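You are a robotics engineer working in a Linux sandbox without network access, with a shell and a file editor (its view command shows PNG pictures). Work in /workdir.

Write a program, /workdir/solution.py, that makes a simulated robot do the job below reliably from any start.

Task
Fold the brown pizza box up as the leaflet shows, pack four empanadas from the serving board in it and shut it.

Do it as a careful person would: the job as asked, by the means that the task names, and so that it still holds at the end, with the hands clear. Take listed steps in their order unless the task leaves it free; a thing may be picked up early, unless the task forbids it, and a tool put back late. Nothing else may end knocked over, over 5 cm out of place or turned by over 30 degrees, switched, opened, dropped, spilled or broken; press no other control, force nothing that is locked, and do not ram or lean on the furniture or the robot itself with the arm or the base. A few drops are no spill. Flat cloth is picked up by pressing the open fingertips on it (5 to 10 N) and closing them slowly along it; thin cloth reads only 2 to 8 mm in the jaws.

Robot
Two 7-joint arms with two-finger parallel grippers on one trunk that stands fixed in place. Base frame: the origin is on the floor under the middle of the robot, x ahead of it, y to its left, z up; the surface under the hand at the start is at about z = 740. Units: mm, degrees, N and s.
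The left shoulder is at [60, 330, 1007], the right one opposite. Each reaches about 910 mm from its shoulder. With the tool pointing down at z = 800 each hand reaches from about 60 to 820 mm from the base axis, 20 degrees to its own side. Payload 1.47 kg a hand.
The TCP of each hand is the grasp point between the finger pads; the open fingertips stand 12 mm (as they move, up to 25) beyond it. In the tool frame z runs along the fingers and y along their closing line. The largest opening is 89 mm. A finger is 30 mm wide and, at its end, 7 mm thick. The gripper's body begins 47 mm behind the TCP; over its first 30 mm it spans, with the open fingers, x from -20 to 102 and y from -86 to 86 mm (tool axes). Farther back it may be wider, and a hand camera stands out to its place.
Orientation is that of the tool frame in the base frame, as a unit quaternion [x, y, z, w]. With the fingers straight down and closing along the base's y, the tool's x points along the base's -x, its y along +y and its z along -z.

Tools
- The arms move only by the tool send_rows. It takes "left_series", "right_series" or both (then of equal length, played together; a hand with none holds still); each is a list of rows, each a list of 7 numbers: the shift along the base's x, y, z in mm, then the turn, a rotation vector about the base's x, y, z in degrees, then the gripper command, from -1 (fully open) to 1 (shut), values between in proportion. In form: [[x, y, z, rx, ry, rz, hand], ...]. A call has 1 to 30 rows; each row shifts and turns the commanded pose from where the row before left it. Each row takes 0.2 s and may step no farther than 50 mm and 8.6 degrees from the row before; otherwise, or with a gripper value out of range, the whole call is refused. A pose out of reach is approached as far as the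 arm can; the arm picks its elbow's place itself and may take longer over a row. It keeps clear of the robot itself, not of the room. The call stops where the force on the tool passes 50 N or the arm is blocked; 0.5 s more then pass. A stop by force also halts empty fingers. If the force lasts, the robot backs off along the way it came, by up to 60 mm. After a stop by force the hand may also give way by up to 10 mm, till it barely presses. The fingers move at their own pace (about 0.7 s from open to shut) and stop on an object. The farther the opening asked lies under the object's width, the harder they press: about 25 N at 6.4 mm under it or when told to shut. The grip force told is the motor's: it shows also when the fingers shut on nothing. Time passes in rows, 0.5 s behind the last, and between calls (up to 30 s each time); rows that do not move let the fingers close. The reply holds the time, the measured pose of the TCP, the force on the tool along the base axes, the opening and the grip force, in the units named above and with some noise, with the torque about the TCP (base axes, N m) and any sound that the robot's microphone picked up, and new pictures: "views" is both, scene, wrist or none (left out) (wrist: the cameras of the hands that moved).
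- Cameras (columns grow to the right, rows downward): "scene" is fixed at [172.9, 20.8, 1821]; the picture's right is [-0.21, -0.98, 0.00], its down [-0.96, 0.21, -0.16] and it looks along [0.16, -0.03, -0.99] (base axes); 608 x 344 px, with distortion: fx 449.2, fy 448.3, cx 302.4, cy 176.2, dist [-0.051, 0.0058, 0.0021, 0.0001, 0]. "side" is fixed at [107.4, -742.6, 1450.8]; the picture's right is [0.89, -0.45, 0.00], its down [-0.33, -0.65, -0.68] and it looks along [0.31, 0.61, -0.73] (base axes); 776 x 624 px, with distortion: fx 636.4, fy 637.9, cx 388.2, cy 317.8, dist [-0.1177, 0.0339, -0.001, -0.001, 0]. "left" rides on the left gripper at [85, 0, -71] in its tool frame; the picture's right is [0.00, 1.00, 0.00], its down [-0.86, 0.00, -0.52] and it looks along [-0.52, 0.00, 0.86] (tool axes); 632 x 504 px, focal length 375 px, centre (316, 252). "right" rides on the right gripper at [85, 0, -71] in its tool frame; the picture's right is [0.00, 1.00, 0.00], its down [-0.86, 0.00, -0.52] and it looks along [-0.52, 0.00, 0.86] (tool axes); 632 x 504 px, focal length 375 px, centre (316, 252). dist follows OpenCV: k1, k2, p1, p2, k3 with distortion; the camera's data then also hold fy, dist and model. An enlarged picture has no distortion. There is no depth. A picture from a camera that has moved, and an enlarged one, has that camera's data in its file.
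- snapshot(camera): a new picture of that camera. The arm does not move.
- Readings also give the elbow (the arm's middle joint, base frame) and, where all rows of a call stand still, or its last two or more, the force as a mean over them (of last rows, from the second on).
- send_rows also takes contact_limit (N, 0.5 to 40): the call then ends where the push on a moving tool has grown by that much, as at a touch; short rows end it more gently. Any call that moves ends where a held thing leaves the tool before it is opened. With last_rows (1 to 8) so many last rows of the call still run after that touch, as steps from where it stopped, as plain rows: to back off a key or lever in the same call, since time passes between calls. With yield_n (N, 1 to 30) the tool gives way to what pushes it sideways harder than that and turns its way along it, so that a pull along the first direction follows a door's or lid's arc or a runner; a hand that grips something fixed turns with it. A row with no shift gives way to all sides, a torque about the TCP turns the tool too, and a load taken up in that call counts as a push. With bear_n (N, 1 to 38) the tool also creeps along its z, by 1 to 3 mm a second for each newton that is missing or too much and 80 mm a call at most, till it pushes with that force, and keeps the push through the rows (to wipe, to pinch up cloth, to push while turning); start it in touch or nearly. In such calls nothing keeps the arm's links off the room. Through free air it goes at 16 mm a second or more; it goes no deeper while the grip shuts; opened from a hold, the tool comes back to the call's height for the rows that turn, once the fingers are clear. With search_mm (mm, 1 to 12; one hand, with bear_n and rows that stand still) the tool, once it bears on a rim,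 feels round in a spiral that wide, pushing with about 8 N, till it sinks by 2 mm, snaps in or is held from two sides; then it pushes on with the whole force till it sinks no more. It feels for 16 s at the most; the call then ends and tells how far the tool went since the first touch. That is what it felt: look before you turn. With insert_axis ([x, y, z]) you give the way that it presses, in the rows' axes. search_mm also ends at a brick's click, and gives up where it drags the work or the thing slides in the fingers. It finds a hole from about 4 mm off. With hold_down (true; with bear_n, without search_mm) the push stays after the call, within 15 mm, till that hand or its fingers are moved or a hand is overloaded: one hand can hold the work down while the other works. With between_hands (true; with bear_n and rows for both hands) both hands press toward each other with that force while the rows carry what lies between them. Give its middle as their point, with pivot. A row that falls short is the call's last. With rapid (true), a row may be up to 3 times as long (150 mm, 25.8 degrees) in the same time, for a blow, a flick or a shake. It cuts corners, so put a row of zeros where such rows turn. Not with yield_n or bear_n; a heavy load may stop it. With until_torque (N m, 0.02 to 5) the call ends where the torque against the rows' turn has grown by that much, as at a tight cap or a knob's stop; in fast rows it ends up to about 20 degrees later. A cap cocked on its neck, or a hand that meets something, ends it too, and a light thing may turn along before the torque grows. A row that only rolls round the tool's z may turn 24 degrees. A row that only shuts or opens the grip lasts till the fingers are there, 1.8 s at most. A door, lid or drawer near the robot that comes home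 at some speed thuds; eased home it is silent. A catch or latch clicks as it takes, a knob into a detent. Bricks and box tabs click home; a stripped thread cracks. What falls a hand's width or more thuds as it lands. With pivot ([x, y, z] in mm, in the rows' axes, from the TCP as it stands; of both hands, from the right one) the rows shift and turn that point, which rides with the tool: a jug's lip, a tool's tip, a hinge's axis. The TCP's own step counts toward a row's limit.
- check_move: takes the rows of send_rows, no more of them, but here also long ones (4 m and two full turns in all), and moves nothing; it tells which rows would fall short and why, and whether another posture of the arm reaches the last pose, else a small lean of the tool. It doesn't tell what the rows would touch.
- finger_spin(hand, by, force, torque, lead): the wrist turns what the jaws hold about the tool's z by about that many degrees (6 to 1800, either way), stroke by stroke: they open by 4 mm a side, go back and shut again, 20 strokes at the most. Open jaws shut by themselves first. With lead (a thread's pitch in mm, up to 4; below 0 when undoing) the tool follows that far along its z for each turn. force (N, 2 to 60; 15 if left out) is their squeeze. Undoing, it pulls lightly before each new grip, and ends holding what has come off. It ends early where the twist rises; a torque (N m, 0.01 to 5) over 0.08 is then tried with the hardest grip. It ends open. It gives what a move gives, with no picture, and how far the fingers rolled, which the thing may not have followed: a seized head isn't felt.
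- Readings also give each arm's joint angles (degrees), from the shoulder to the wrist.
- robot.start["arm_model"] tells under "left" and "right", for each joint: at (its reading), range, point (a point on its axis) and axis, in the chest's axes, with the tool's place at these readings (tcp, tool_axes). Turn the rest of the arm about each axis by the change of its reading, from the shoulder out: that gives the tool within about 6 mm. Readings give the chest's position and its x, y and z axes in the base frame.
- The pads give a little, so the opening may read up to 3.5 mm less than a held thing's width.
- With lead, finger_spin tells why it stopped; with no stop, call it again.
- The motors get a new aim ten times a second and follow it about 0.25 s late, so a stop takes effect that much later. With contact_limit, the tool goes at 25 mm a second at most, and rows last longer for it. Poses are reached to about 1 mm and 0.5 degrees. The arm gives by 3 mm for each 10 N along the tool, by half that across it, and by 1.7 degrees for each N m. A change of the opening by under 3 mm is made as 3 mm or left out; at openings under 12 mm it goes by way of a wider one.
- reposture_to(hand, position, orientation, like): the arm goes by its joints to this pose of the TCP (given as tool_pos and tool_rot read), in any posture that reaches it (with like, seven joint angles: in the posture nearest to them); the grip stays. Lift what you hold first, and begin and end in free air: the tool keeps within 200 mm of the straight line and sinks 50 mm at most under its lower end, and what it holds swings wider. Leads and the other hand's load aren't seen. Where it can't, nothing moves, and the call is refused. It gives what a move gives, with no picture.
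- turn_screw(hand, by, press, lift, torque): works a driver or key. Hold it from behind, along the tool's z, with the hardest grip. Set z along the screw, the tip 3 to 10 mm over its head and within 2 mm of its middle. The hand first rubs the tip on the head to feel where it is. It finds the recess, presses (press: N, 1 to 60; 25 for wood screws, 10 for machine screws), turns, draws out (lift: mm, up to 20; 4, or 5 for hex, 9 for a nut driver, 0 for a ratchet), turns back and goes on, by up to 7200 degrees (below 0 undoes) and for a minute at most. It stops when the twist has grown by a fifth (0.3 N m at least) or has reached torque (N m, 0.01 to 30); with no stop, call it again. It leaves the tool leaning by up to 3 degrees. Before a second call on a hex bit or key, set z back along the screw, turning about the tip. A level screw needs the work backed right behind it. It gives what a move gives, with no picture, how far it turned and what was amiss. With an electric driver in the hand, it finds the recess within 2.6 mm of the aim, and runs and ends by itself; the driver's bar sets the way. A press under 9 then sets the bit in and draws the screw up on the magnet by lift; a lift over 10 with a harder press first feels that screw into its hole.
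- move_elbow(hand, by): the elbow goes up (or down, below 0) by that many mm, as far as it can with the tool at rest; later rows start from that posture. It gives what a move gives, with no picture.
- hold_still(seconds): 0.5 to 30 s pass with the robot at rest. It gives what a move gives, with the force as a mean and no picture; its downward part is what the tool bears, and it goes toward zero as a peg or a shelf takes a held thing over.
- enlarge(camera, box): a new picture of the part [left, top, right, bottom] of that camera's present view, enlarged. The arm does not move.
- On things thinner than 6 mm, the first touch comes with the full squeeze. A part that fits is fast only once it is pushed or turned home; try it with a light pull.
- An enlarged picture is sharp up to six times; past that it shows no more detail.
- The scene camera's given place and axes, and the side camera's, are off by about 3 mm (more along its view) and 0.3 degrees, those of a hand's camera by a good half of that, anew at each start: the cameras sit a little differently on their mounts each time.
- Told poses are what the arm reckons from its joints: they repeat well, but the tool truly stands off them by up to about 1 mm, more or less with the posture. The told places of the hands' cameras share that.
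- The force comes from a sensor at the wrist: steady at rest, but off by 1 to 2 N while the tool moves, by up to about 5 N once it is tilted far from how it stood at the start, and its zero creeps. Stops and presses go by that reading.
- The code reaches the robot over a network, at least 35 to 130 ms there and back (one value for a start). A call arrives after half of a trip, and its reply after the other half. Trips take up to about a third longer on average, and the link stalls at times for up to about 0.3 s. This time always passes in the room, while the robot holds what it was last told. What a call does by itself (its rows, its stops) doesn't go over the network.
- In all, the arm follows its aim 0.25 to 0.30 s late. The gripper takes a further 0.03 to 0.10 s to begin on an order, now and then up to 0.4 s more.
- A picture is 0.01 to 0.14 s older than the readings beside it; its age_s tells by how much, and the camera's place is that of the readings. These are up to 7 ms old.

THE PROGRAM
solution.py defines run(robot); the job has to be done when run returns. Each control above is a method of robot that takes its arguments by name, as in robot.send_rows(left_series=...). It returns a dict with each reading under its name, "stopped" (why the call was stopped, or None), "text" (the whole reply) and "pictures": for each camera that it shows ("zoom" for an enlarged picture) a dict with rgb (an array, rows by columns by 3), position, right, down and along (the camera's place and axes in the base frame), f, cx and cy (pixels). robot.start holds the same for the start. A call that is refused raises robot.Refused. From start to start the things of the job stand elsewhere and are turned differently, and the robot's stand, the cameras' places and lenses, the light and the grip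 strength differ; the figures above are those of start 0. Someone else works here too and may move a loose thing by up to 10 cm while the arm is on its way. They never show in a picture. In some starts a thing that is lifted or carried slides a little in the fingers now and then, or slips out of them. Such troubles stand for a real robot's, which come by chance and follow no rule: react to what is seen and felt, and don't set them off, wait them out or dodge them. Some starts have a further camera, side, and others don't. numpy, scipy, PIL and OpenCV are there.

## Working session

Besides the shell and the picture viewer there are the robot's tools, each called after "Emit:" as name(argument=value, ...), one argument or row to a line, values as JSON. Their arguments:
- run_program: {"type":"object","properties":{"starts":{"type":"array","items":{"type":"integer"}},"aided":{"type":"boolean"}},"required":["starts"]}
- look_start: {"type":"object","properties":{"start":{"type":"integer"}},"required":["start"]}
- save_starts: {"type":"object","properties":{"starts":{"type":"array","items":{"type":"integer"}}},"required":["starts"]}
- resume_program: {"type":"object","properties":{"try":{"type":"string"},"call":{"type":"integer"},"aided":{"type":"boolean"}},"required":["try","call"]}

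Start 0 reads:
clock: 0.0
left_tool_pos: [446.8, 375.9, 1005.9]
left_tool_rot: [-0.001, 1.0, 0.0, 0.001]
left_ft_force: [0.0, 0.0, 0.0]
left_torque: [0.0, 0.0, 0.0]
left_opening: 88.8
left_gripper_force: 0.0
left_joint angles: [-61.2, -25.8, 46.5, 127.0, 19.4, 72.3, 156.4]
left_elbow: [47.1, 228.1, 1286.1]
right_tool_pos: [509.2, -82.8, 1005.4]
right_tool_rot: [-0.001, 1.0, 0.0, 0.0]
right_ft_force: [0.0, 0.0, 0.0]
right_torque: [0.0, 0.0, 0.0]
right_opening: 88.8
right_gripper_force: 0.1
right_joint angles: [9.3, 7.4, 20.8, 102.2, -2.8, 70.9, -149.2]
right_elbow: [141.9, -298.2, 1291.1]
chest position: [-0.1, -0.0, 1006.8]
chest axes: [[1.0, 0.0004, 0.0], [-0.0004, 1.0, 0.0], [0.0, 0.0, 1.0]]
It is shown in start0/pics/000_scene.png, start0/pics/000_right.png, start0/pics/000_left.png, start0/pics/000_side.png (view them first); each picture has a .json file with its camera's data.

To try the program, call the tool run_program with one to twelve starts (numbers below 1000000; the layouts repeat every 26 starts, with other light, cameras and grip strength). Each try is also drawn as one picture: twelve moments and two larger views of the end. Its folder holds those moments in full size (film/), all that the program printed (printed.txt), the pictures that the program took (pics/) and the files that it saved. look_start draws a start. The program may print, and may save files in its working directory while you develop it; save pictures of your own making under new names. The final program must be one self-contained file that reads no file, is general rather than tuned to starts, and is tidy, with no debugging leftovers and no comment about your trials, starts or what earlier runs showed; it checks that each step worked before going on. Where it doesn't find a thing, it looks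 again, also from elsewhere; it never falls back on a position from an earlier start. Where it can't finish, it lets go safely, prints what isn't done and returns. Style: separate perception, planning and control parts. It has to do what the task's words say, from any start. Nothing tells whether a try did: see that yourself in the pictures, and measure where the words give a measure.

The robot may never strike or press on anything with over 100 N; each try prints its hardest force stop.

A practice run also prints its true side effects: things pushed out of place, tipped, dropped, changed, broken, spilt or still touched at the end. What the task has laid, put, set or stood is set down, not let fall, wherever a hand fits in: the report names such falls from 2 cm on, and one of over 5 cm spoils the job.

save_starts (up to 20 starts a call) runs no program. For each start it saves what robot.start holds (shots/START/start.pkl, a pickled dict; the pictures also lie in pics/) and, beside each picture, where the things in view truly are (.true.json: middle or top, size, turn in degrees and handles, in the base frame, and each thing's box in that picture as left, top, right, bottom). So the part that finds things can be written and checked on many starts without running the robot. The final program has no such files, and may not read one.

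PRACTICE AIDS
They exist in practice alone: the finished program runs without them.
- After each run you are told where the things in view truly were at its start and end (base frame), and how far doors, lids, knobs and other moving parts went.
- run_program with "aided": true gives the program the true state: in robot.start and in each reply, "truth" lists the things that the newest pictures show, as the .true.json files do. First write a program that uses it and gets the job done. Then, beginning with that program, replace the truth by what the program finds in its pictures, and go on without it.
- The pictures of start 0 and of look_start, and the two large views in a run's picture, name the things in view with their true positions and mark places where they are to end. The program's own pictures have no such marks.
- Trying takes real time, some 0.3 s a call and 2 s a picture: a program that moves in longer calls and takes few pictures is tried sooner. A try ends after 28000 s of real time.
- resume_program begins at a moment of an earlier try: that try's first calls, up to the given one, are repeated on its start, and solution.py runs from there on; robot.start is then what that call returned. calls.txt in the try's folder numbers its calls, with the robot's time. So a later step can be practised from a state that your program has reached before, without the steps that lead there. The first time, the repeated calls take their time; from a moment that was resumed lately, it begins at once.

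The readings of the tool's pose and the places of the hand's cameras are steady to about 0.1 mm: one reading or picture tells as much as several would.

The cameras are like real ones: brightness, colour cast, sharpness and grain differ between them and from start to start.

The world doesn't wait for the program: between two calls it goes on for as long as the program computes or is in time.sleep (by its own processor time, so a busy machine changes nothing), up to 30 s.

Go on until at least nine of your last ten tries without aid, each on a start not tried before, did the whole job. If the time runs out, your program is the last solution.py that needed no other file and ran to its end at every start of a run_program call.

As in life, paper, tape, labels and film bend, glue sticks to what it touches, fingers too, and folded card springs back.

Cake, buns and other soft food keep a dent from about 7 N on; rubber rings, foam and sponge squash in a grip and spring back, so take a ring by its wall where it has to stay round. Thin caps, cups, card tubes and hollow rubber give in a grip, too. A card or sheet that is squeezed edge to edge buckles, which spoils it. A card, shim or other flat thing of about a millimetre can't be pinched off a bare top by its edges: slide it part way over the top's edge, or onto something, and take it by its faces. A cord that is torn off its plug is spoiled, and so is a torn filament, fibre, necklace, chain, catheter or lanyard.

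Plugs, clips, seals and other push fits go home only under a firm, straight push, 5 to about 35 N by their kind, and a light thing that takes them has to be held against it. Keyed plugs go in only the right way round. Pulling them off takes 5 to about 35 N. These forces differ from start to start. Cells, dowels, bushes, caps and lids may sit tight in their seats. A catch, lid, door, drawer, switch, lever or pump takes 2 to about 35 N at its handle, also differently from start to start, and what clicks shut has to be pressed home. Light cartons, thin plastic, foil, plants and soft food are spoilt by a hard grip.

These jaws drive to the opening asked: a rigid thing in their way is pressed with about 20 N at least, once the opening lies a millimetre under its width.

```bash
cd /workdir && ls -laR . | head -60 && cat start0/pics/*.json
```

```text
.:
total 16
drwxr-xr-x  4 agent agent 4096 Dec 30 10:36 .
drwxr-xr-x 22 root  root  4096 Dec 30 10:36 ..
drwxr-xr-x  2 agent agent 4096 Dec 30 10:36 pics
drwxr-xr-x  3 agent agent 4096 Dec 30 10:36 start0

./pics:
total 8
drwxr-xr-x 2 agent agent 4096 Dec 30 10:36 .
drwxr-xr-x 4 agent agent 4096 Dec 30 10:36 ..

./start0:
total 12
drwxr-xr-x 3 agent agent 4096 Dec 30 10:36 .
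drwxr-xr-x 4 agent agent 4096 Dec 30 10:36 ..
drwxr-xr-x 2 agent agent 4096 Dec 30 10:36 pics

./start0/pics:
total 1820
drwxr-xr-x 2 agent agent   4096 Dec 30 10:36 .
drwxr-xr-x 3 agent agent   4096 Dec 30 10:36 ..
-rw-r--r-- 1 agent agent    193 Jan  1  1970 000_left.json
-rw-r--r-- 1 agent agent 446291 Jan  1  1970 000_left.png
-rw-r--r-- 1 agent agent    192 Jan  1  1970 000_right.json
-rw-r--r-- 1 agent agent 423919 Jan  1  1970 000_right.png
-rw-r--r-- 1 agent agent    271 Jan  1  1970 000_scene.json
-rw-r--r-- 1 agent agent 306153 Jan  1  1970 000_scene.png
-rw-r--r-- 1 agent agent    275 Jan  1  1970 000_side.json
-rw-r--r-- 1 agent agent 656748 Jan  1  1970 000_side.png
{"position": [362.0, 375.6, 1076.2], "right": [-0.0032, 1.0, 0.0001], "down": [0.8545, 0.0026, 0.5194], "along": [0.5194, 0.0018, -0.8545], "f": 374.7, "cx": 316.0, "cy": 252.0, "age_s": 0.032}{"position": [424.5, -81.6, 1076.8], "right": [-0.002, 1.0, -0.001], "down": [0.8553, 0.0023, 0.5181], "along": [0.5181, 0.0002, -0.8553], "f": 374.7, "cx": 316.0, "cy": 252.0, "age_s": 0.027}{"position": [172.9, 20.8, 1821.0], "right": [-0.2134, -0.977, 0.0], "down": [-0.9643, 0.2106, -0.1604], "along": [0.1567, -0.0342, -0.987], "f": 449.2, "cx": 302.4, "cy": 176.2, "fy": 448.3, "dist": [-0.051, 0.0058, 0.0021, 0.0001, 0], "model": "radial", "age_s": 0.033}{"position": [107.4, -742.6, 1450.8], "right": [0.8935, -0.4491, 0.0], "down": [-0.3286, -0.6537, -0.6817], "along": [0.3062, 0.6091, -0.7316], "f": 636.4, "cx": 388.2, "cy": 317.8, "fy": 637.9, "dist": [-0.1177, 0.0339, -0.001, -0.001, 0], "model": "radial", "age_s": 0.031}
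```

View /workdir/start0/pics/000_scene.png

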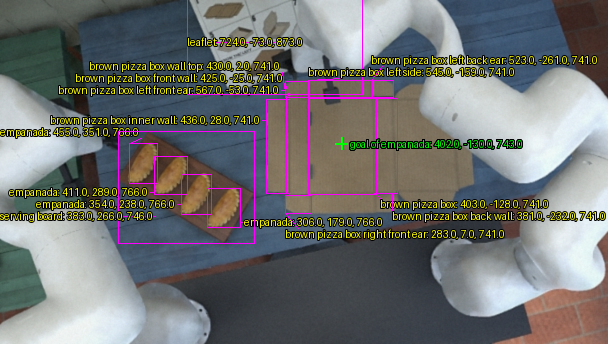

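View /workdir/start0/pics/000_side.png

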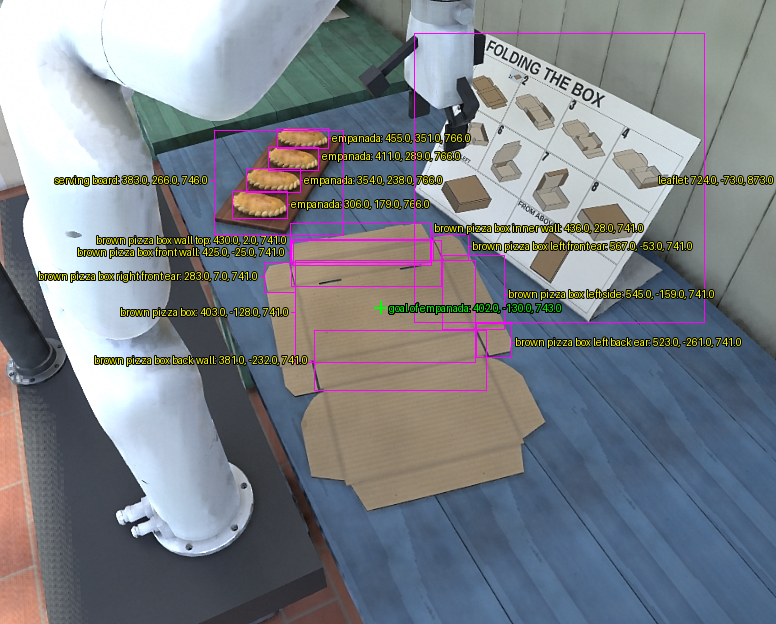

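View /workdir/start0/pics/000_left.png

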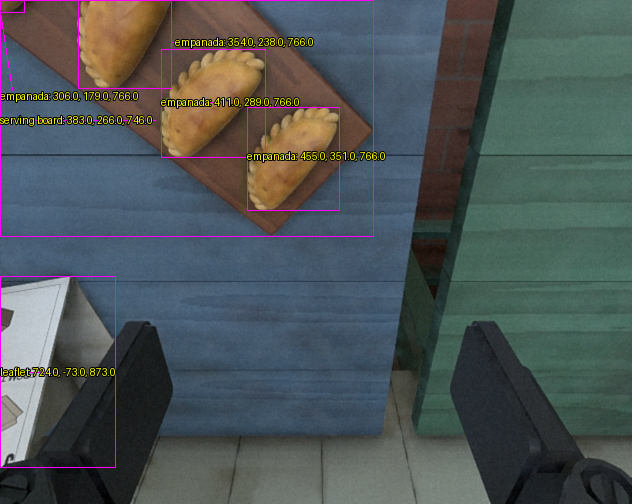

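View /workdir/start0/pics/000_right.png

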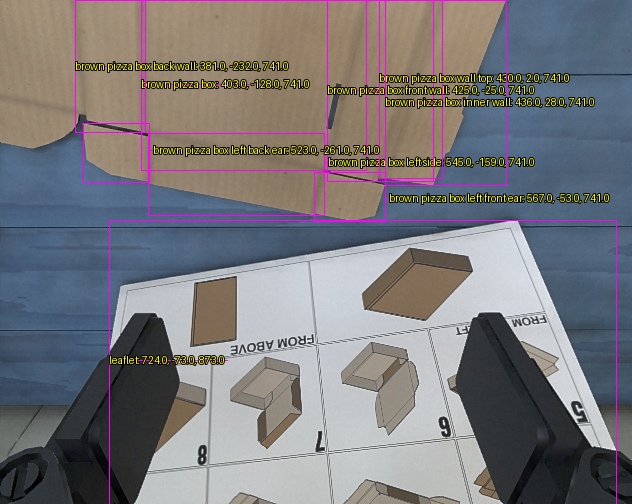

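Emit:
save_starts(
  starts=[0,1,2,3,4,5,6,7,8,9,10,11,12,13,14,15,16,17,18,19],
)

```text
shots/0: start.pkl, pics/000_scene.true.json, pics/000_right.true.json, pics/000_left.true.json, pics/000_side.true.json
shots/1: start.pkl, pics/000_scene.true.json, pics/000_right.true.json, pics/000_left.true.json, pics/000_side.true.json
shots/2: start.pkl, pics/000_scene.true.json, pics/000_right.true.json, pics/000_left.true.json, pics/000_side.true.json
shots/3: start.pkl, pics/000_scene.true.json, pics/000_right.true.json, pics/000_left.true.json, pics/000_side.true.json
shots/4: start.pkl, pics/000_scene.true.json, pics/000_right.true.json, pics/000_left.true.json, pics/000_side.true.json
shots/5: start.pkl, pics/000_scene.true.json, pics/000_right.true.json, pics/000_left.true.json, pics/000_side.true.json
shots/6: start.pkl, pics/000_scene.true.json, pics/000_right.true.json, pics/000_left.true.json, pics/000_side.true.json
shots/7: start.pkl, pics/000_scene.true.json, pics/000_right.true.json, pics/000_left.true.json, pics/000_side.true.json
shots/8: start.pkl, pics/000_scene.true.json, pics/000_right.true.json, pics/000_left.true.json, pics/000_side.true.json
shots/9: start.pkl, pics/000_scene.true.json, pics/000_right.true.json, pics/000_left.true.json, pics/000_side.true.json
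shots/10: start.pkl, pics/000_scene.true.json, pics/000_right.true.json, pics/000_left.true.json, pics/000_side.true.json
shots/11: start.pkl, pics/000_scene.true.json, pics/000_right.true.json, pics/000_left.true.json, pics/000_side.true.json
shots/12: start.pkl, pics/000_scene.true.json, pics/000_right.true.json, pics/000_left.true.json, pics/000_side.true.json
shots/13: start.pkl, pics/000_scene.true.json, pics/000_right.true.json, pics/000_left.true.json, pics/000_side.true.json
shots/14: start.pkl, pics/000_scene.true.json, pics/000_right.true.json, pics/000_left.true.json, pics/000_side.true.json
shots/15: start.pkl, pics/000_scene.true.json, pics/000_right.true.json, pics/000_left.true.json, pics/000_side.true.json
shots/16: start.pkl, pics/000_scene.true.json, pics/000_right.true.json, pics/000_left.true.json, pics/000_side.true.json
shots/17: start.pkl, pics/000_scene.true.json, pics/000_right.true.json, pics/000_left.true.json, pics/000_side.true.json
shots/18: start.pkl, pics/000_scene.true.json, pics/000_right.true.json, pics/000_left.true.json, pics/000_side.true.json
shots/19: start.pkl, pics/000_scene.true.json, pics/000_right.true.json, pics/000_left.true.json, pics/000_side.true.json
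```

```bash
cd /workdir && nproc && free -g && python3 -c "import sys,numpy,scipy,cv2,PIL;print(sys.version,numpy.__version__,scipy.__version__,cv2.__version__,PIL.__version__)"; pip list 2>/dev/null | head -50
```

```text
2
               total        used        free      shared  buff/cache   available
Mem:               3           0           3           0           0           3
Swap:              0           0           0
3.13.15 (main, Aug  5 2026, 12:25:43) [GCC 15.3.0] 2.3.5 1.16.1 4.12.0 12.3.0
```

Emit:
save_starts(
  starts=[20,21,22,23,24,25],
)

```text
shots/20: start.pkl, pics/000_scene.true.json, pics/000_right.true.json, pics/000_left.true.json, pics/000_side.true.json
shots/21: start.pkl, pics/000_scene.true.json, pics/000_right.true.json, pics/000_left.true.json, pics/000_side.true.json
shots/22: start.pkl, pics/000_scene.true.json, pics/000_right.true.json, pics/000_left.true.json, pics/000_side.true.json
shots/23: start.pkl, pics/000_scene.true.json, pics/000_right.true.json, pics/000_left.true.json, pics/000_side.true.json
shots/24: start.pkl, pics/000_scene.true.json, pics/000_right.true.json, pics/000_left.true.json, pics/000_side.true.json
shots/25: start.pkl, pics/000_scene.true.json, pics/000_right.true.json, pics/000_left.true.json, pics/000_side.true.json
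```

```bash
cd /workdir && ls shots/0 shots/0/pics && cat shots/0/pics/000_side.true.json && python3 -c "
import pickle
d=pickle.load(open('shots/0/start.pkl','rb'))
for k,v in d.items():
    if k=='pictures':
        for c,p in v.items(): print(c,{a:(b.shape if a=='rgb' else b) for a,b in p.items()})
    else: print(k,v)
"
```

```text
shots/0:
pics
start.pkl

shots/0/pics:
000_left.json
000_left.png
000_left.true.json
000_right.json
000_right.png
000_right.true.json
000_scene.json
000_scene.png
000_scene.true.json
000_side.json
000_side.png
000_side.true.json
{"time_s": 0.0, "things": [{"name": "brown pizza box", "centre": [403.0, -128.0, 741.0], "size": [243.0, 163.0, 3.0], "yaw": 168.0, "tilt": 0, "foot_top_z": [740.0, 743.0], "box": [295, 260, 475, 362]}, {"name": "empanada", "centre": [354.0, 238.0, 766.0], "size": [104.0, 46.0, 27.0], "yaw": 140.0, "tilt": 0, "foot_top_z": [752.0, 779.0], "box": [246, 168, 300, 192]}, {"name": "brown pizza box inside", "top": [402.0, -130.0, 743.0], "size": [216.0, 126.0], "yaw": 168.0}, {"name": "empanada", "centre": [411.0, 289.0, 766.0], "size": [104.0, 46.0, 27.0], "yaw": 133.0, "tilt": 0, "foot_top_z": [752.0, 779.0], "box": [268, 147, 318, 170]}, {"name": "empanada", "centre": [306.0, 179.0, 766.0], "size": [104.0, 46.0, 27.0], "yaw": 135.0, "tilt": 0, "foot_top_z": [752.0, 779.0], "box": [232, 191, 287, 218]}, {"name": "empanada", "centre": [455.0, 351.0, 766.0], "size": [104.0, 46.0, 27.0], "yaw": 142.0, "tilt": 0, "foot_top_z": [752.0, 779.0], "box": [277, 128, 328, 148]}, {"name": "brown pizza box left front ear", "centre": [567.0, -53.0, 741.0], "handles": [[563.0, -29.0, 741.0]], "moves": "turns", "axis": [0.98, -0.21, 0.0], "pivot": [562.0, -82.0, 741.0], "now": -0.0, "shut_open": [90.0, 0.0], "box": [433, 234, 468,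 260]}, {"name": "leaflet", "centre": [724.0, -73.0, 873.0], "size": [420.0, 193.0, 265.0], "yaw": -79.0, "tilt": 0, "foot_top_z": [740.0, 1005.0], "box": [414, 33, 704, 322]}, {"name": "brown pizza box left side", "centre": [545.0, -159.0, 741.0], "moves": "turns", "axis": [-0.21, -0.98, 0.0], "pivot": [522.0, -153.0, 741.0], "now": 0.0, "shut_open": [90.0, 0.0], "box": [442, 255, 504, 329]}, {"name": "brown pizza box front wall", "centre": [425.0, -25.0, 741.0], "moves": "turns", "axis": [0.98, -0.21, 0.0], "pivot": [420.0, -48.0, 741.0], "now": -0.0, "shut_open": [90.0, 0.0], "box": [291, 240, 441, 286]}, {"name": "brown pizza box wall top", "centre": [430.0, 2.0, 741.0], "moves": "turns", "axis": [0.98, -0.21, 0.0], "pivot": [430.0, -1.0, 741.0], "now": -0.0, "shut_open": [90.0, 0.0], "box": [293, 239, 431, 265]}, {"name": "serving board", "centre": [383.0, 266.0, 746.0], "size": [140.0, 310.0, 12.0], "yaw": 138.0, "tilt": 0, "foot_top_z": [740.0, 752.0], "box": [214, 130, 343, 235]}, {"name": "brown pizza box inner wall", "centre": [436.0, 28.0, 741.0], "handles": [[439.0, 44.0, 741.0]], "moves": "turns", "axis": [0.98, -0.21, 0.0], "pivot": [431.0, 5.0, 741.0], "now": -0.0, "shut_open": [90.0, 0.0], "box": [290, 223, 430, 262]}, {"name": "brown pizza box left back ear", "centre": [523.0, -261.0, 741.0], "handles": [[510.0, -279.0, 741.0]], "moves": "turns", "axis": [-0.98, 0.21, 0.0], "pivot": [530.0, -235.0, 741.0], "now": 0.0, "shut_open": [90.0, 0.0], "box": [476, 323, 511, 357]}, {"name": "brown pizza box back wall", "centre": [381.0, -232.0, 741.0], "moves": "turns", "axis": [-0.98, 0.21, 0.0], "pivot": [386.0, -208.0, 741.0], "now": -0.0, "shut_open": [90.0, 0.0], "box": [314, 330, 486, 390]}, {"name": "brown pizza box right front ear", "centre": [283.0, 7.0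, 741.0], "handles": [[292.0, 28.0, 741.0]], "moves": "turns", "axis": [0.98, -0.21, 0.0], "pivot": [276.0, -21.0, 741.0], "now": -0.0, "shut_open": [90.0, 0.0], "box": [264, 262, 295, 292]}]}stopped None
text clock: 0.0
left_tool_pos: [446.8, 375.9, 1005.9]
left_tool_rot: [-0.001, 1.0, 0.0, 0.001]
left_ft_force: [0.0, 0.0, 0.0]
left_torque: [0.0, 0.0, 0.0]
left_opening: 88.8
left_gripper_force: 0.0
left_joint angles: [-61.2, -25.8, 46.5, 127.0, 19.4, 72.3, 156.4]
left_elbow: [47.1, 228.1, 1286.1]
right_tool_pos: [509.2, -82.8, 1005.4]
right_tool_rot: [-0.001, 1.0, 0.0, 0.0]
right_ft_force: [0.0, 0.0, 0.0]
right_torque: [0.0, 0.0, 0.0]
right_opening: 88.8
right_gripper_force: 0.1
right_joint angles: [9.3, 7.4, 20.8, 102.2, -2.8, 70.9, -149.2]
right_elbow: [141.9, -298.2, 1291.1]
chest position: [-0.1, -0.0, 1006.8]
chest axes: [[1.0, 0.0004, 0.0], [-0.0004, 1.0, 0.0], [0.0, 0.0, 1.0]]
clock 0.0
left_tool_pos [446.8, 375.9, 1005.9]
left_tool_rot [-0.001, 1.0, 0.0, 0.001]
left_ft_force [0.0, 0.0, 0.0]
left_torque [0.0, 0.0, 0.0]
left_opening 88.8
left_gripper_force 0.0
left_joint angles [-61.2, -25.8, 46.5, 127.0, 19.4, 72.3, 156.4]
left_elbow [47.1, 228.1, 1286.1]
right_tool_pos [509.2, -82.8, 1005.4]
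right_tool_rot [-0.001, 1.0, 0.0, 0.0]
right_ft_force [0.0, 0.0, 0.0]
right_torque [0.0, 0.0, 0.0]
right_opening 88.8
right_gripper_force 0.1
right_joint angles [9.3, 7.4, 20.8, 102.2, -2.8, 70.9, -149.2]
right_elbow [141.9, -298.2, 1291.1]
chest position [-0.1, -0.0, 1006.8]
chest axes [[1.0, 0.0004, 0.0], [-0.0004, 1.0, 0.0], [0.0, 0.0, 1.0]]
scene {'position': array([ 172.9,   20.8, 1821. ]), 'right': array([-0.2134, -0.977 ,  0.    ]), 'down': array([-0.9643,  0.2106, -0.1604]), 'along': array([ 0.1567, -0.0342, -0.987 ]), 'f': 449.2, 'cx': 302.4, 'cy': 176.2, 'fy': 448.3, 'dist': array([-0.051 ,  0.0058,  0.0021,  0.0001,  0.    ]), 'model': 'radial', 'age_s': 0.033, 'rgb': (344, 608, 3)}
right {'position': array([ 424.5,  -81.6, 1076.8]), 'right': array([-0.002,  1.   , -0.001]), 'down': array([0.8553, 0.0023, 0.5181]), 'along': array([ 5.181e-01,  2.000e-04, -8.553e-01]), 'f': 374.7, 'cx': 316.0, 'cy': 252.0, 'age_s': 0.027, 'rgb': (504, 632, 3)}
left {'position': array([ 362. ,  375.6, 1076.2]), 'right': array([-3.2e-03,  1.0e+00,  1.0e-04]), 'down': array([0.8545, 0.0026, 0.5194]), 'along': array([ 0.5194,  0.0018, -0.8545]), 'f': 374.7, 'cx': 316.0, 'cy': 252.0, 'age_s': 0.032, 'rgb': (504, 632, 3)}
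side {'position': array([ 107.4, -742.6, 1450.8]), 'right': array([ 0.8935, -0.4491,  0.    ]), 'down': array([-0.3286, -0.6537, -0.6817]), 'along': array([ 0.3062,  0.6091, -0.7316]), 'f': 636.4, 'cx': 388.2, 'cy': 317.8, 'fy': 637.9, 'dist': array([-0.1177,  0.0339, -0.001 , -0.001 ,  0.    ]), 'model': 'radial', 'age_s': 0.031, 'rgb': (624, 776, 3)}
arm_model {'left': {'at': [-61.17, -25.81, 46.53, 127.0, 19.37, 72.29, 156.4], 'range': [[-175.0, 175.0], [-116.0, 118.0], [-175.0, 175.0], [-3.0, 181.0], [-175.0, 175.0], [-95.0, 178.0], [-175.0, 175.0]], 'point': [[60.0, 330.0, 0.0], [60.0, 330.0, 0.0], [-1.5, 218.2, 263.8], [47.5, 228.3, 279.5], [377.0, 345.0, 245.5], [377.0, 345.0, 245.5], [446.7, 375.7, 148.7]], 'axis': [[0.0, 0.0, -1.0], [-0.8761, 0.4822, 0.0], [0.2099, 0.3815, -0.9002], [-0.2876, 0.9041, 0.316], [-0.8726, -0.3834, 0.3026], [-0.4023, 0.9155, 0.0], [-0.0015, -0.0006, 1.0]], 'slides': [False, False, False, False, False, False, False], 'tcp': [447.0, 375.8, -1.1], 'tool_axes': [[-1.0, -0.002, -0.0015], [-0.002, 1.0, 0.0006], [0.0015, 0.0006, -1.0]]}, 'right': {'at': [9.28, 7.36, 20.78, 102.23, -2.78, 70.9, -149.25], 'range': [[-175.0, 175.0], [-116.0, 118.0], [-175.0, 175.0], [-3.0, 181.0], [-175.0, 175.0], [-95.0, 178.0], [-175.0, 175.0]], 'point': [[60.0, -330.0, 0.0], [60.0, -330.0, 0.0], [97.0, -323.9, 290.6], [142.1, -297.7, 284.3], [443.7, -122.2, 245.4], [443.7, -122.2, 245.4], [509.0, -83.3, 148.4]], 'axis': [[0.0, 0.0, 1.0], [-0.1613, 0.9869, 0.0], [0.1264, 0.0207, 0.9918], [-0.498, 0.866, 0.0454], [0.8116, 0.484, -0.3272], [-0.5123, 0.8588, -0.0004], [0.0001, -0.0003, -1.0]], 'slides': [False, False, False, False, False, False, False], 'tcp': [509.0, -83.3, -1.4], 'tool_axes': [[-1.0, -0.0011, -0.0001], [-0.0011, 1.0, -0.0003], [0.0001, -0.0003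, -1.0]]}}
```

```bash
cd /workdir && cat > summ.py <<'E'
import json,glob,pickle
for s in range(26):
    T={}
    for f in glob.glob(f'shots/{s}/pics/*.true.json'):
        for t in json.load(open(f))['things']:
            k=t['name']
            if k=='empanada': k+=str(t['centre'])
            T[k]=t
    d=pickle.load(open(f'shots/{s}/start.pkl','rb'))
    b=T.get('brown pizza box'); 
    print(s,'cams',list(d['pictures']),'L',d['left_tool_pos'],'R',d['right_tool_pos'],'chest',d['chest position'])
    for k in ['brown pizza box','serving board','leaflet']:
        t=T.get(k)
        if t: print('   ',k,t['centre'],t['size'],t['yaw'])
    print('    emp',[(t['centre'],t['size'],t['yaw']) for k,t in T.items() if k.startswith('emp')])
    print('    other',[k for k in T if not k.startswith(('emp','brown','serving','leaflet'))])
E
python3 summ.py
```

```text
0 cams ['scene', 'right', 'left', 'side'] L [446.8, 375.9, 1005.9] R [509.2, -82.8, 1005.4] chest [-0.1, -0.0, 1006.8]
    brown pizza box [403.0, -128.0, 741.0] [243.0, 163.0, 3.0] 168.0
    serving board [383.0, 266.0, 746.0] [140.0, 310.0, 12.0] 138.0
    leaflet [724.0, -73.0, 873.0] [420.0, 193.0, 265.0] -79.0
    emp [([354.0, 238.0, 766.0], [104.0, 46.0, 27.0], 140.0), ([411.0, 289.0, 766.0], [104.0, 46.0, 27.0], 133.0), ([306.0, 179.0, 766.0], [104.0, 46.0, 27.0], 135.0), ([455.0, 351.0, 766.0], [104.0, 46.0, 27.0], 142.0)]
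    other []
1 cams ['scene', 'right', 'left', 'side'] L [415.9, 203.8, 1034.0] R [443.8, -132.9, 998.7] chest [-0.1, -0.1, 1007.0]
    brown pizza box [392.0, -201.0, 741.0] [243.0, 163.0, 3.0] -170.0
    serving board [417.0, 183.0, 746.0] [140.0, 310.0, 12.0] -5.0
    leaflet [746.0, -238.0, 873.0] [420.0, 193.0, 265.0] -93.0
    emp [([423.0, 223.0, 766.0], [104.0, 46.0, 27.0], -3.0), ([425.0, 299.0, 766.0], [104.0, 46.0, 27.0], -8.0), ([412.0, 71.0, 766.0], [104.0, 46.0, 27.0], -1.0), ([410.0, 148.0, 766.0], [104.0, 46.0, 27.0], -10.0)]
    other []
2 cams ['scene', 'right', 'left', 'side'] L [465.9, 331.0, 1042.2] R [453.8, -88.1, 1004.2] chest [-0.2, 0.1, 1006.9]
    brown pizza box [370.0, -91.0, 741.0] [243.0, 163.0, 3.0] 178.0
    serving board [421.0, 222.0, 746.0] [140.0, 310.0, 12.0] 103.0
    emp [([529.0, 251.0, 766.0], [104.0, 46.0, 27.0], 107.0), ([308.0, 194.0, 766.0], [104.0, 46.0, 27.0], 100.0), ([457.0, 226.0, 766.0], [104.0, 46.0, 27.0], 98.0), ([381.0, 216.0, 766.0], [104.0, 46.0, 27.0], 105.0)]
    other []
3 cams ['scene', 'right', 'left', 'side'] L [427.3, 178.9, 1064.4] R [436.2, -153.4, 1037.3] chest [0.1, -0.2, 1007.0]
    brown pizza box [382.0, -225.0, 741.0] [243.0, 163.0, 3.0] 170.0
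    serving board [381.0, 167.0, 746.0] [140.0, 310.0, 12.0] 101.0
    leaflet [720.0, -158.0, 873.0] [420.0, 193.0, 265.0] -84.0
    emp [([417.0, 169.0, 766.0], [104.0, 46.0, 27.0], 96.0), ([490.0, 192.0, 766.0], [104.0, 46.0, 27.0], 105.0), ([341.0, 162.0, 766.0], [104.0, 46.0, 27.0], 103.0), ([267.0, 143.0, 766.0], [104.0, 46.0, 27.0], 98.0)]
    other []
4 cams ['scene', 'right', 'left', 'side'] L [442.6, 134.4, 1012.3] R [528.8, -248.1, 998.6] chest [0.1, -0.1, 1007.1]
    brown pizza box [492.0, -173.0, 741.0] [243.0, 163.0, 3.0] 174.0
    serving board [453.0, 120.0, 746.0] [140.0, 310.0, 12.0] -76.0
    leaflet [795.0, -342.0, 873.0] [420.0, 193.0, 265.0] -92.0
    emp [([417.0, 116.0, 766.0], [104.0, 46.0, 27.0], -81.0), ([565.0, 151.0, 766.0], [104.0, 46.0, 27.0], -79.0), ([345.0, 89.0, 766.0], [104.0, 46.0, 27.0], -72.0), ([492.0, 127.0, 766.0], [104.0, 46.0, 27.0], -74.0)]
    other []
5 cams ['scene', 'right', 'left', 'side'] L [460.5, 341.2, 1037.8] R [451.4, -102.1, 1045.6] chest [0.1, -0.1, 1007.3]
    brown pizza box [474.0, -145.0, 741.0] [243.0, 163.0, 3.0] 167.0
    serving board [617.0, 276.0, 746.0] [140.0, 310.0, 12.0] -144.0
    emp [([600.0, 308.0, 766.0], [104.0, 46.0, 27.0], -149.0), ([548.0, 364.0, 766.0], [104.0, 46.0, 27.0], -140.0), ([687.0, 184.0, 766.0], [104.0, 46.0, 27.0], -147.0), ([639.0, 242.0, 766.0], [104.0, 46.0, 27.0], -142.0)]
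    other []
6 cams ['scene', 'right', 'left', 'side'] L [428.2, 175.6, 1011.2] R [424.5, -184.4, 1049.1] chest [-0.1, 0.0, 1006.7]
    brown pizza box [432.0, -252.0, 741.0] [243.0, 163.0, 3.0] -179.0
    serving board [443.0, 139.0, 746.0] [140.0, 310.0, 12.0] 65.0
    emp [([337.0, 186.0, 766.0], [104.0, 46.0, 27.0], 62.0), ([546.0, 95.0, 766.0], [104.0, 46.0, 27.0], 69.0), ([473.0, 119.0, 766.0], [104.0, 46.0, 27.0], 60.0), ([408.0, 158.0, 766.0], [104.0, 46.0, 27.0], 67.0)]
    other []
7 cams ['scene', 'right', 'left', 'side'] L [384.7, 257.4, 1062.8] R [549.4, -329.8, 966.3] chest [-0.1, 0.0, 1007.2]
    brown pizza box [390.0, -146.0, 741.0] [243.0, 163.0, 3.0] 163.0
    serving board [484.0, 263.0, 746.0] [140.0, 310.0, 12.0] 54.0
    leaflet [725.0, -141.0, 873.0] [420.0, 193.0, 265.0] -98.0
    emp [([453.0, 289.0, 766.0], [104.0, 46.0, 27.0], 56.0), ([576.0, 200.0, 766.0], [104.0, 46.0, 27.0], 58.0), ([389.0, 330.0, 766.0], [104.0, 46.0, 27.0], 51.0), ([510.0, 238.0, 766.0], [104.0, 46.0, 27.0], 49.0)]
    other []
8 cams ['scene', 'right', 'left', 'side'] L [444.8, 218.3, 1059.5] R [595.0, -260.0, 976.0] chest [-0.1, 0.1, 1007.1]
    brown pizza box [415.0, -231.0, 741.0] [243.0, 163.0, 3.0] -180.0
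    serving board [541.0, 162.0, 746.0] [140.0, 310.0, 12.0] 38.0
    leaflet [785.0, -255.0, 873.0] [420.0, 193.0, 265.0] -92.0
    emp [([468.0, 252.0, 766.0], [104.0, 46.0, 27.0], 35.0), ([559.0, 131.0, 766.0], [104.0, 46.0, 27.0], 33.0), ([612.0, 76.0, 766.0], [104.0, 46.0, 27.0], 42.0), ([518.0, 195.0, 766.0], [104.0, 46.0, 27.0], 40.0)]
    other []
9 cams ['scene', 'right', 'left', 'side'] L [450.7, 219.6, 1051.4] R [414.4, -206.6, 1023.9] chest [-0.2, -0.0, 1006.9]
    brown pizza box [427.0, -160.0, 741.0] [243.0, 163.0, 3.0] -169.0
    serving board [525.0, 144.0, 746.0] [140.0, 310.0, 12.0] 63.0
    emp [([421.0, 195.0, 766.0], [104.0, 46.0, 27.0], 60.0), ([554.0, 123.0, 766.0], [104.0, 46.0, 27.0], 58.0), ([626.0, 96.0, 766.0], [104.0, 46.0, 27.0], 67.0), ([490.0, 164.0, 766.0], [104.0, 46.0, 27.0], 65.0)]
    other []
10 cams ['scene', 'right', 'left', 'side'] L [438.6, 148.8, 1025.0] R [384.3, -257.2, 1081.1] chest [-0.1, -0.1, 1006.9]
    brown pizza box [422.0, -211.0, 741.0] [243.0, 163.0, 3.0] 179.0
    serving board [443.0, 83.0, 746.0] [140.0, 310.0, 12.0] -95.0
    emp [([331.0, 89.0, 766.0], [104.0, 46.0, 27.0], -91.0), ([408.0, 91.0, 766.0], [104.0, 46.0, 27.0], -100.0), ([483.0, 76.0, 766.0], [104.0, 46.0, 27.0], -93.0), ([559.0, 74.0, 766.0], [104.0, 46.0, 27.0], -98.0)]
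    other []
11 cams ['scene', 'right', 'left', 'side'] L [376.9, 107.1, 1076.0] R [399.8, -232.6, 1033.0] chest [-0.0, 0.0, 1006.9]
    brown pizza box [453.0, -207.0, 741.0] [243.0, 163.0, 3.0] 167.0
    emp [([615.0, 168.0, 766.0], [104.0, 46.0, 27.0], -72.0), ([404.0, 82.0, 766.0], [104.0, 46.0, 27.0], -65.0), ([546.0, 137.0, 766.0], [104.0, 46.0, 27.0], -67.0), ([472.0, 117.0, 766.0], [104.0, 46.0, 27.0], -74.0)]
    other []
12 cams ['scene', 'right', 'left', 'side'] L [489.7, 213.2, 981.2] R [416.5, -201.5, 1017.5] chest [-0.1, -0.0, 1007.0]
    brown pizza box [547.0, -271.0, 741.0] [243.0, 163.0, 3.0] -168.0
    serving board [525.0, 186.0, 746.0] [140.0, 310.0, 12.0] -127.0
    emp [([619.0, 118.0, 766.0], [104.0, 46.0, 27.0], -130.0), ([499.0, 212.0, 766.0], [104.0, 46.0, 27.0], -132.0), ([433.0, 250.0, 766.0], [104.0, 46.0, 27.0], -123.0), ([556.0, 160.0, 766.0], [104.0, 46.0, 27.0], -125.0)]
    other []
13 cams ['scene', 'right', 'left', 'side'] L [414.8, 205.5, 1071.8] R [433.2, -162.6, 1075.0] chest [0.0, -0.2, 1006.9]
    brown pizza box [439.0, -190.0, 741.0] [243.0, 163.0, 3.0] 148.0
    serving board [418.0, 234.0, 746.0] [140.0, 310.0, 12.0] -143.0
    emp [([488.0, 142.0, 766.0], [104.0, 46.0, 27.0], -146.0), ([439.0, 200.0, 766.0], [104.0, 46.0, 27.0], -141.0), ([400.0, 266.0, 766.0], [104.0, 46.0, 27.0], -148.0), ([348.0, 322.0, 766.0], [104.0, 46.0, 27.0], -139.0)]
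    other []
14 cams ['scene', 'right', 'left', 'side'] L [429.4, 172.0, 1055.5] R [443.2, -133.9, 1019.5] chest [-0.0, -0.0, 1007.0]
    brown pizza box [530.0, -222.0, 741.0] [243.0, 163.0, 3.0] -180.0
    serving board [600.0, 125.0, 746.0] [140.0, 310.0, 12.0] -134.0
    emp [([684.0, 45.0, 766.0], [104.0, 46.0, 27.0], -137.0), ([517.0, 200.0, 766.0], [104.0, 46.0, 27.0], -130.0), ([577.0, 153.0, 766.0], [104.0, 46.0, 27.0], -139.0), ([626.0, 95.0, 766.0], [104.0, 46.0, 27.0], -132.0)]
    other []
15 cams ['scene', 'right', 'left', 'side'] L [421.8, 190.4, 1040.3] R [485.2, -182.8, 981.9] chest [0.1, -0.1, 1006.9]
    brown pizza box [424.0, -174.0, 741.0] [243.0, 163.0, 3.0] -175.0
    serving board [431.0, 223.0, 746.0] [140.0, 310.0, 12.0] -139.0
    emp [([411.0, 253.0, 766.0], [104.0, 46.0, 27.0], -144.0), ([355.0, 305.0, 766.0], [104.0, 46.0, 27.0], -135.0), ([455.0, 190.0, 766.0], [104.0, 46.0, 27.0], -137.0), ([508.0, 136.0, 766.0], [104.0, 46.0, 27.0], -142.0)]
    other []
16 cams ['scene', 'right', 'left', 'side'] L [439.0, 146.4, 1004.4] R [433.1, -163.4, 997.1] chest [-0.0, 0.0, 1006.9]
    brown pizza box [461.0, -213.0, 741.0] [243.0, 163.0, 3.0] 172.0
    serving board [480.0, 176.0, 746.0] [140.0, 310.0, 12.0] 108.0
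    emp [([585.0, 214.0, 766.0], [104.0, 46.0, 27.0], 112.0), ([370.0, 139.0, 766.0], [104.0, 46.0, 27.0], 105.0), ([441.0, 167.0, 766.0], [104.0, 46.0, 27.0], 110.0), ([515.0, 183.0, 766.0], [104.0, 46.0, 27.0], 103.0)]
    other []
17 cams ['scene', 'right', 'left', 'side'] L [291.8, 656.6, 976.0] R [456.5, -76.7, 1011.6] chest [0.0, 0.0, 1006.8]
    brown pizza box [451.0, -56.0, 741.0] [243.0, 163.0, 3.0] 163.0
    emp [([684.0, 237.0, 766.0], [104.0, 46.0, 27.0], 94.0), ([608.0, 228.0, 766.0], [104.0, 46.0, 27.0], 85.0), ([456.0, 230.0, 766.0], [104.0, 46.0, 27.0], 87.0), ([532.0, 235.0, 766.0], [104.0, 46.0, 27.0], 92.0)]
    other []
18 cams ['scene', 'right', 'left', 'side'] L [338.7, 617.4, 1017.4] R [418.7, -197.4, 1028.7] chest [0.1, 0.1, 1007.0]
    brown pizza box [461.0, -176.0, 741.0] [243.0, 163.0, 3.0] -147.0
    emp [([573.0, 198.0, 766.0], [104.0, 46.0, 27.0], -117.0), ([712.0, 137.0, 766.0], [104.0, 46.0, 27.0], -115.0), ([640.0, 162.0, 766.0], [104.0, 46.0, 27.0], -110.0), ([499.0, 219.0, 766.0], [104.0, 46.0, 27.0], -108.0)]
    other ['red rack hub']
19 cams ['scene', 'right', 'left', 'side'] L [441.4, 138.7, 984.6] R [405.7, -222.9, 1040.9] chest [0.1, -0.0, 1006.9]
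    brown pizza box [427.0, -194.0, 741.0] [243.0, 163.0, 3.0] -176.0
    serving board [601.0, 99.0, 746.0] [140.0, 310.0, 12.0] -97.0
    emp [([566.0, 108.0, 766.0], [104.0, 46.0, 27.0], -102.0), ([641.0, 92.0, 766.0], [104.0, 46.0, 27.0], -95.0), ([490.0, 108.0, 766.0], [104.0, 46.0, 27.0], -93.0), ([717.0, 88.0, 766.0], [104.0, 46.0, 27.0], -100.0)]
    other []
20 cams ['scene', 'right', 'left', 'side'] L [408.3, 218.1, 1074.0] R [417.5, -199.3, 1064.7] chest [-0.1, -0.1, 1007.0]
    brown pizza box [462.0, -224.0, 741.0] [243.0, 163.0, 3.0] 174.0
    serving board [525.0, 169.0, 746.0] [140.0, 310.0, 12.0] 118.0
    emp [([623.0, 225.0, 766.0], [104.0, 46.0, 27.0], 122.0), ([424.0, 113.0, 766.0], [104.0, 46.0, 27.0], 115.0), ([559.0, 182.0, 766.0], [104.0, 46.0, 27.0], 113.0), ([489.0, 153.0, 766.0], [104.0, 46.0, 27.0], 120.0)]
    other []
21 cams ['scene', 'right', 'left', 'side'] L [407.8, 218.9, 1051.0] R [431.2, -167.1, 1035.4] chest [-0.2, -0.2, 1006.9]
    brown pizza box [416.0, -139.0, 741.0] [243.0, 163.0, 3.0] 173.0
    serving board [473.0, 204.0, 746.0] [140.0, 310.0, 12.0] -90.0
    emp [([589.0, 206.0, 766.0], [104.0, 46.0, 27.0], -93.0), ([437.0, 209.0, 766.0], [104.0, 46.0, 27.0], -95.0), ([361.0, 200.0, 766.0], [104.0, 46.0, 27.0], -86.0), ([513.0, 201.0, 766.0], [104.0, 46.0, 27.0], -88.0)]
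    other []
22 cams ['scene', 'right', 'left', 'side'] L [429.2, 171.6, 1077.7] R [402.6, -227.9, 1051.1] chest [-0.1, -0.1, 1007.0]
    brown pizza box [414.0, -167.0, 741.0] [243.0, 163.0, 3.0] 178.0
    serving board [460.0, 100.0, 746.0] [140.0, 310.0, 12.0] 92.0
    emp [([571.0, 107.0, 766.0], [104.0, 46.0, 27.0], 96.0), ([344.0, 94.0, 766.0], [104.0, 46.0, 27.0], 89.0), ([420.0, 101.0, 766.0], [104.0, 46.0, 27.0], 94.0), ([496.0, 96.0, 766.0], [104.0, 46.0, 27.0], 87.0)]
    other []
23 cams ['scene', 'right', 'left', 'side'] L [437.7, 149.6, 1037.1] R [418.5, -198.6, 1028.0] chest [0.1, 0.0, 1007.0]
    brown pizza box [432.0, -208.0, 741.0] [243.0, 163.0, 3.0] 176.0
    serving board [481.0, 178.0, 746.0] [140.0, 310.0, 12.0] -25.0
    emp [([529.0, 284.0, 766.0], [104.0, 46.0, 27.0], -28.0), ([437.0, 75.0, 766.0], [104.0, 46.0, 27.0], -21.0), ([461.0, 148.0, 766.0], [104.0, 46.0, 27.0], -30.0), ([501.0, 213.0, 766.0], [104.0, 46.0, 27.0], -23.0)]
    other []
24 cams ['scene', 'right', 'left', 'side'] L [588.8, 308.6, 1016.5] R [459.2, -227.1, 1004.6] chest [0.0, 0.1, 1006.9]
    brown pizza box [564.0, -193.0, 741.0] [243.0, 163.0, 3.0] 156.0
    serving board [615.0, 186.0, 746.0] [140.0, 310.0, 12.0] -68.0
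    emp [([513.0, 140.0, 766.0], [104.0, 46.0, 27.0], -64.0), ([580.0, 177.0, 766.0], [104.0, 46.0, 27.0], -73.0), ([653.0, 199.0, 766.0], [104.0, 46.0, 27.0], -66.0), ([722.0, 232.0, 766.0], [104.0, 46.0, 27.0], -71.0)]
    other []
25 cams ['scene', 'right', 'left', 'side'] L [430.3, 170.5, 1052.9] R [409.6, -215.8, 1075.6] chest [0.0, -0.2, 1007.0]
    brown pizza box [389.0, -224.0, 741.0] [243.0, 163.0, 3.0] -167.0
    serving board [453.0, 139.0, 746.0] [140.0, 310.0, 12.0] -171.0
    leaflet [693.0, -219.0, 873.0] [420.0, 193.0, 265.0] -82.0
    emp [([457.0, 98.0, 766.0], [104.0, 46.0, 27.0], -169.0), ([452.0, 175.0, 766.0], [104.0, 46.0, 27.0], -176.0), ([432.0, 248.0, 766.0], [104.0, 46.0, 27.0], -167.0), ([474.0, 24.0, 766.0], [104.0, 46.0, 27.0], -174.0)]
    other []
```

```bash
cd /workdir && mkdir -p my && cat > mont.py <<'E'
import sys,cv2,numpy as np
def mont(files,cols,w,out,labels=None):
    ims=[]
    for i,f in enumerate(files):
        im=cv2.imread(f) if isinstance(f,str) else f
        if im is None: continue
        h=int(im.shape[0]*w/im.shape[1]); im=cv2.resize(im,(w,h),interpolation=cv2.INTER_AREA)
        if labels: cv2.putText(im,str(labels[i]),(4,16),0,0.55,(0,255,255),2)
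        ims.append(im)
    H=max(i.shape[0] for i in ims)
    rows=(len(ims)+cols-1)//cols
    M=np.zeros((rows*H,cols*w,3),np.uint8)
    for i,im in enumerate(ims):
        M[(i//cols)*H:(i//cols)*H+im.shape[0],(i%cols)*w:(i%cols+1)*w]=im
    cv2.imwrite(out,M)
if __name__=='__main__':
    mont(sys.argv[4:],int(sys.argv[2]),int(sys.argv[3]),sys.argv[1],[f.split('/')[-1][:-4] for f in sys.argv[4:]])
E
python3 -c "
from mont import mont
mont([f'shots/{s}/pics/000_scene.png' for s in range(0,13)],4,480,'my/sceneA.png',list(range(13)))
mont([f'shots/{s}/pics/000_scene.png' for s in range(13,26)],4,480,'my/sceneB.png',list(range(13,26)))
mont([f'shots/{s}/pics/000_side.png' for s in range(0,26)],7,280,'my/sideA.png',list(range(26)))
"
```

```text
(no output)
```

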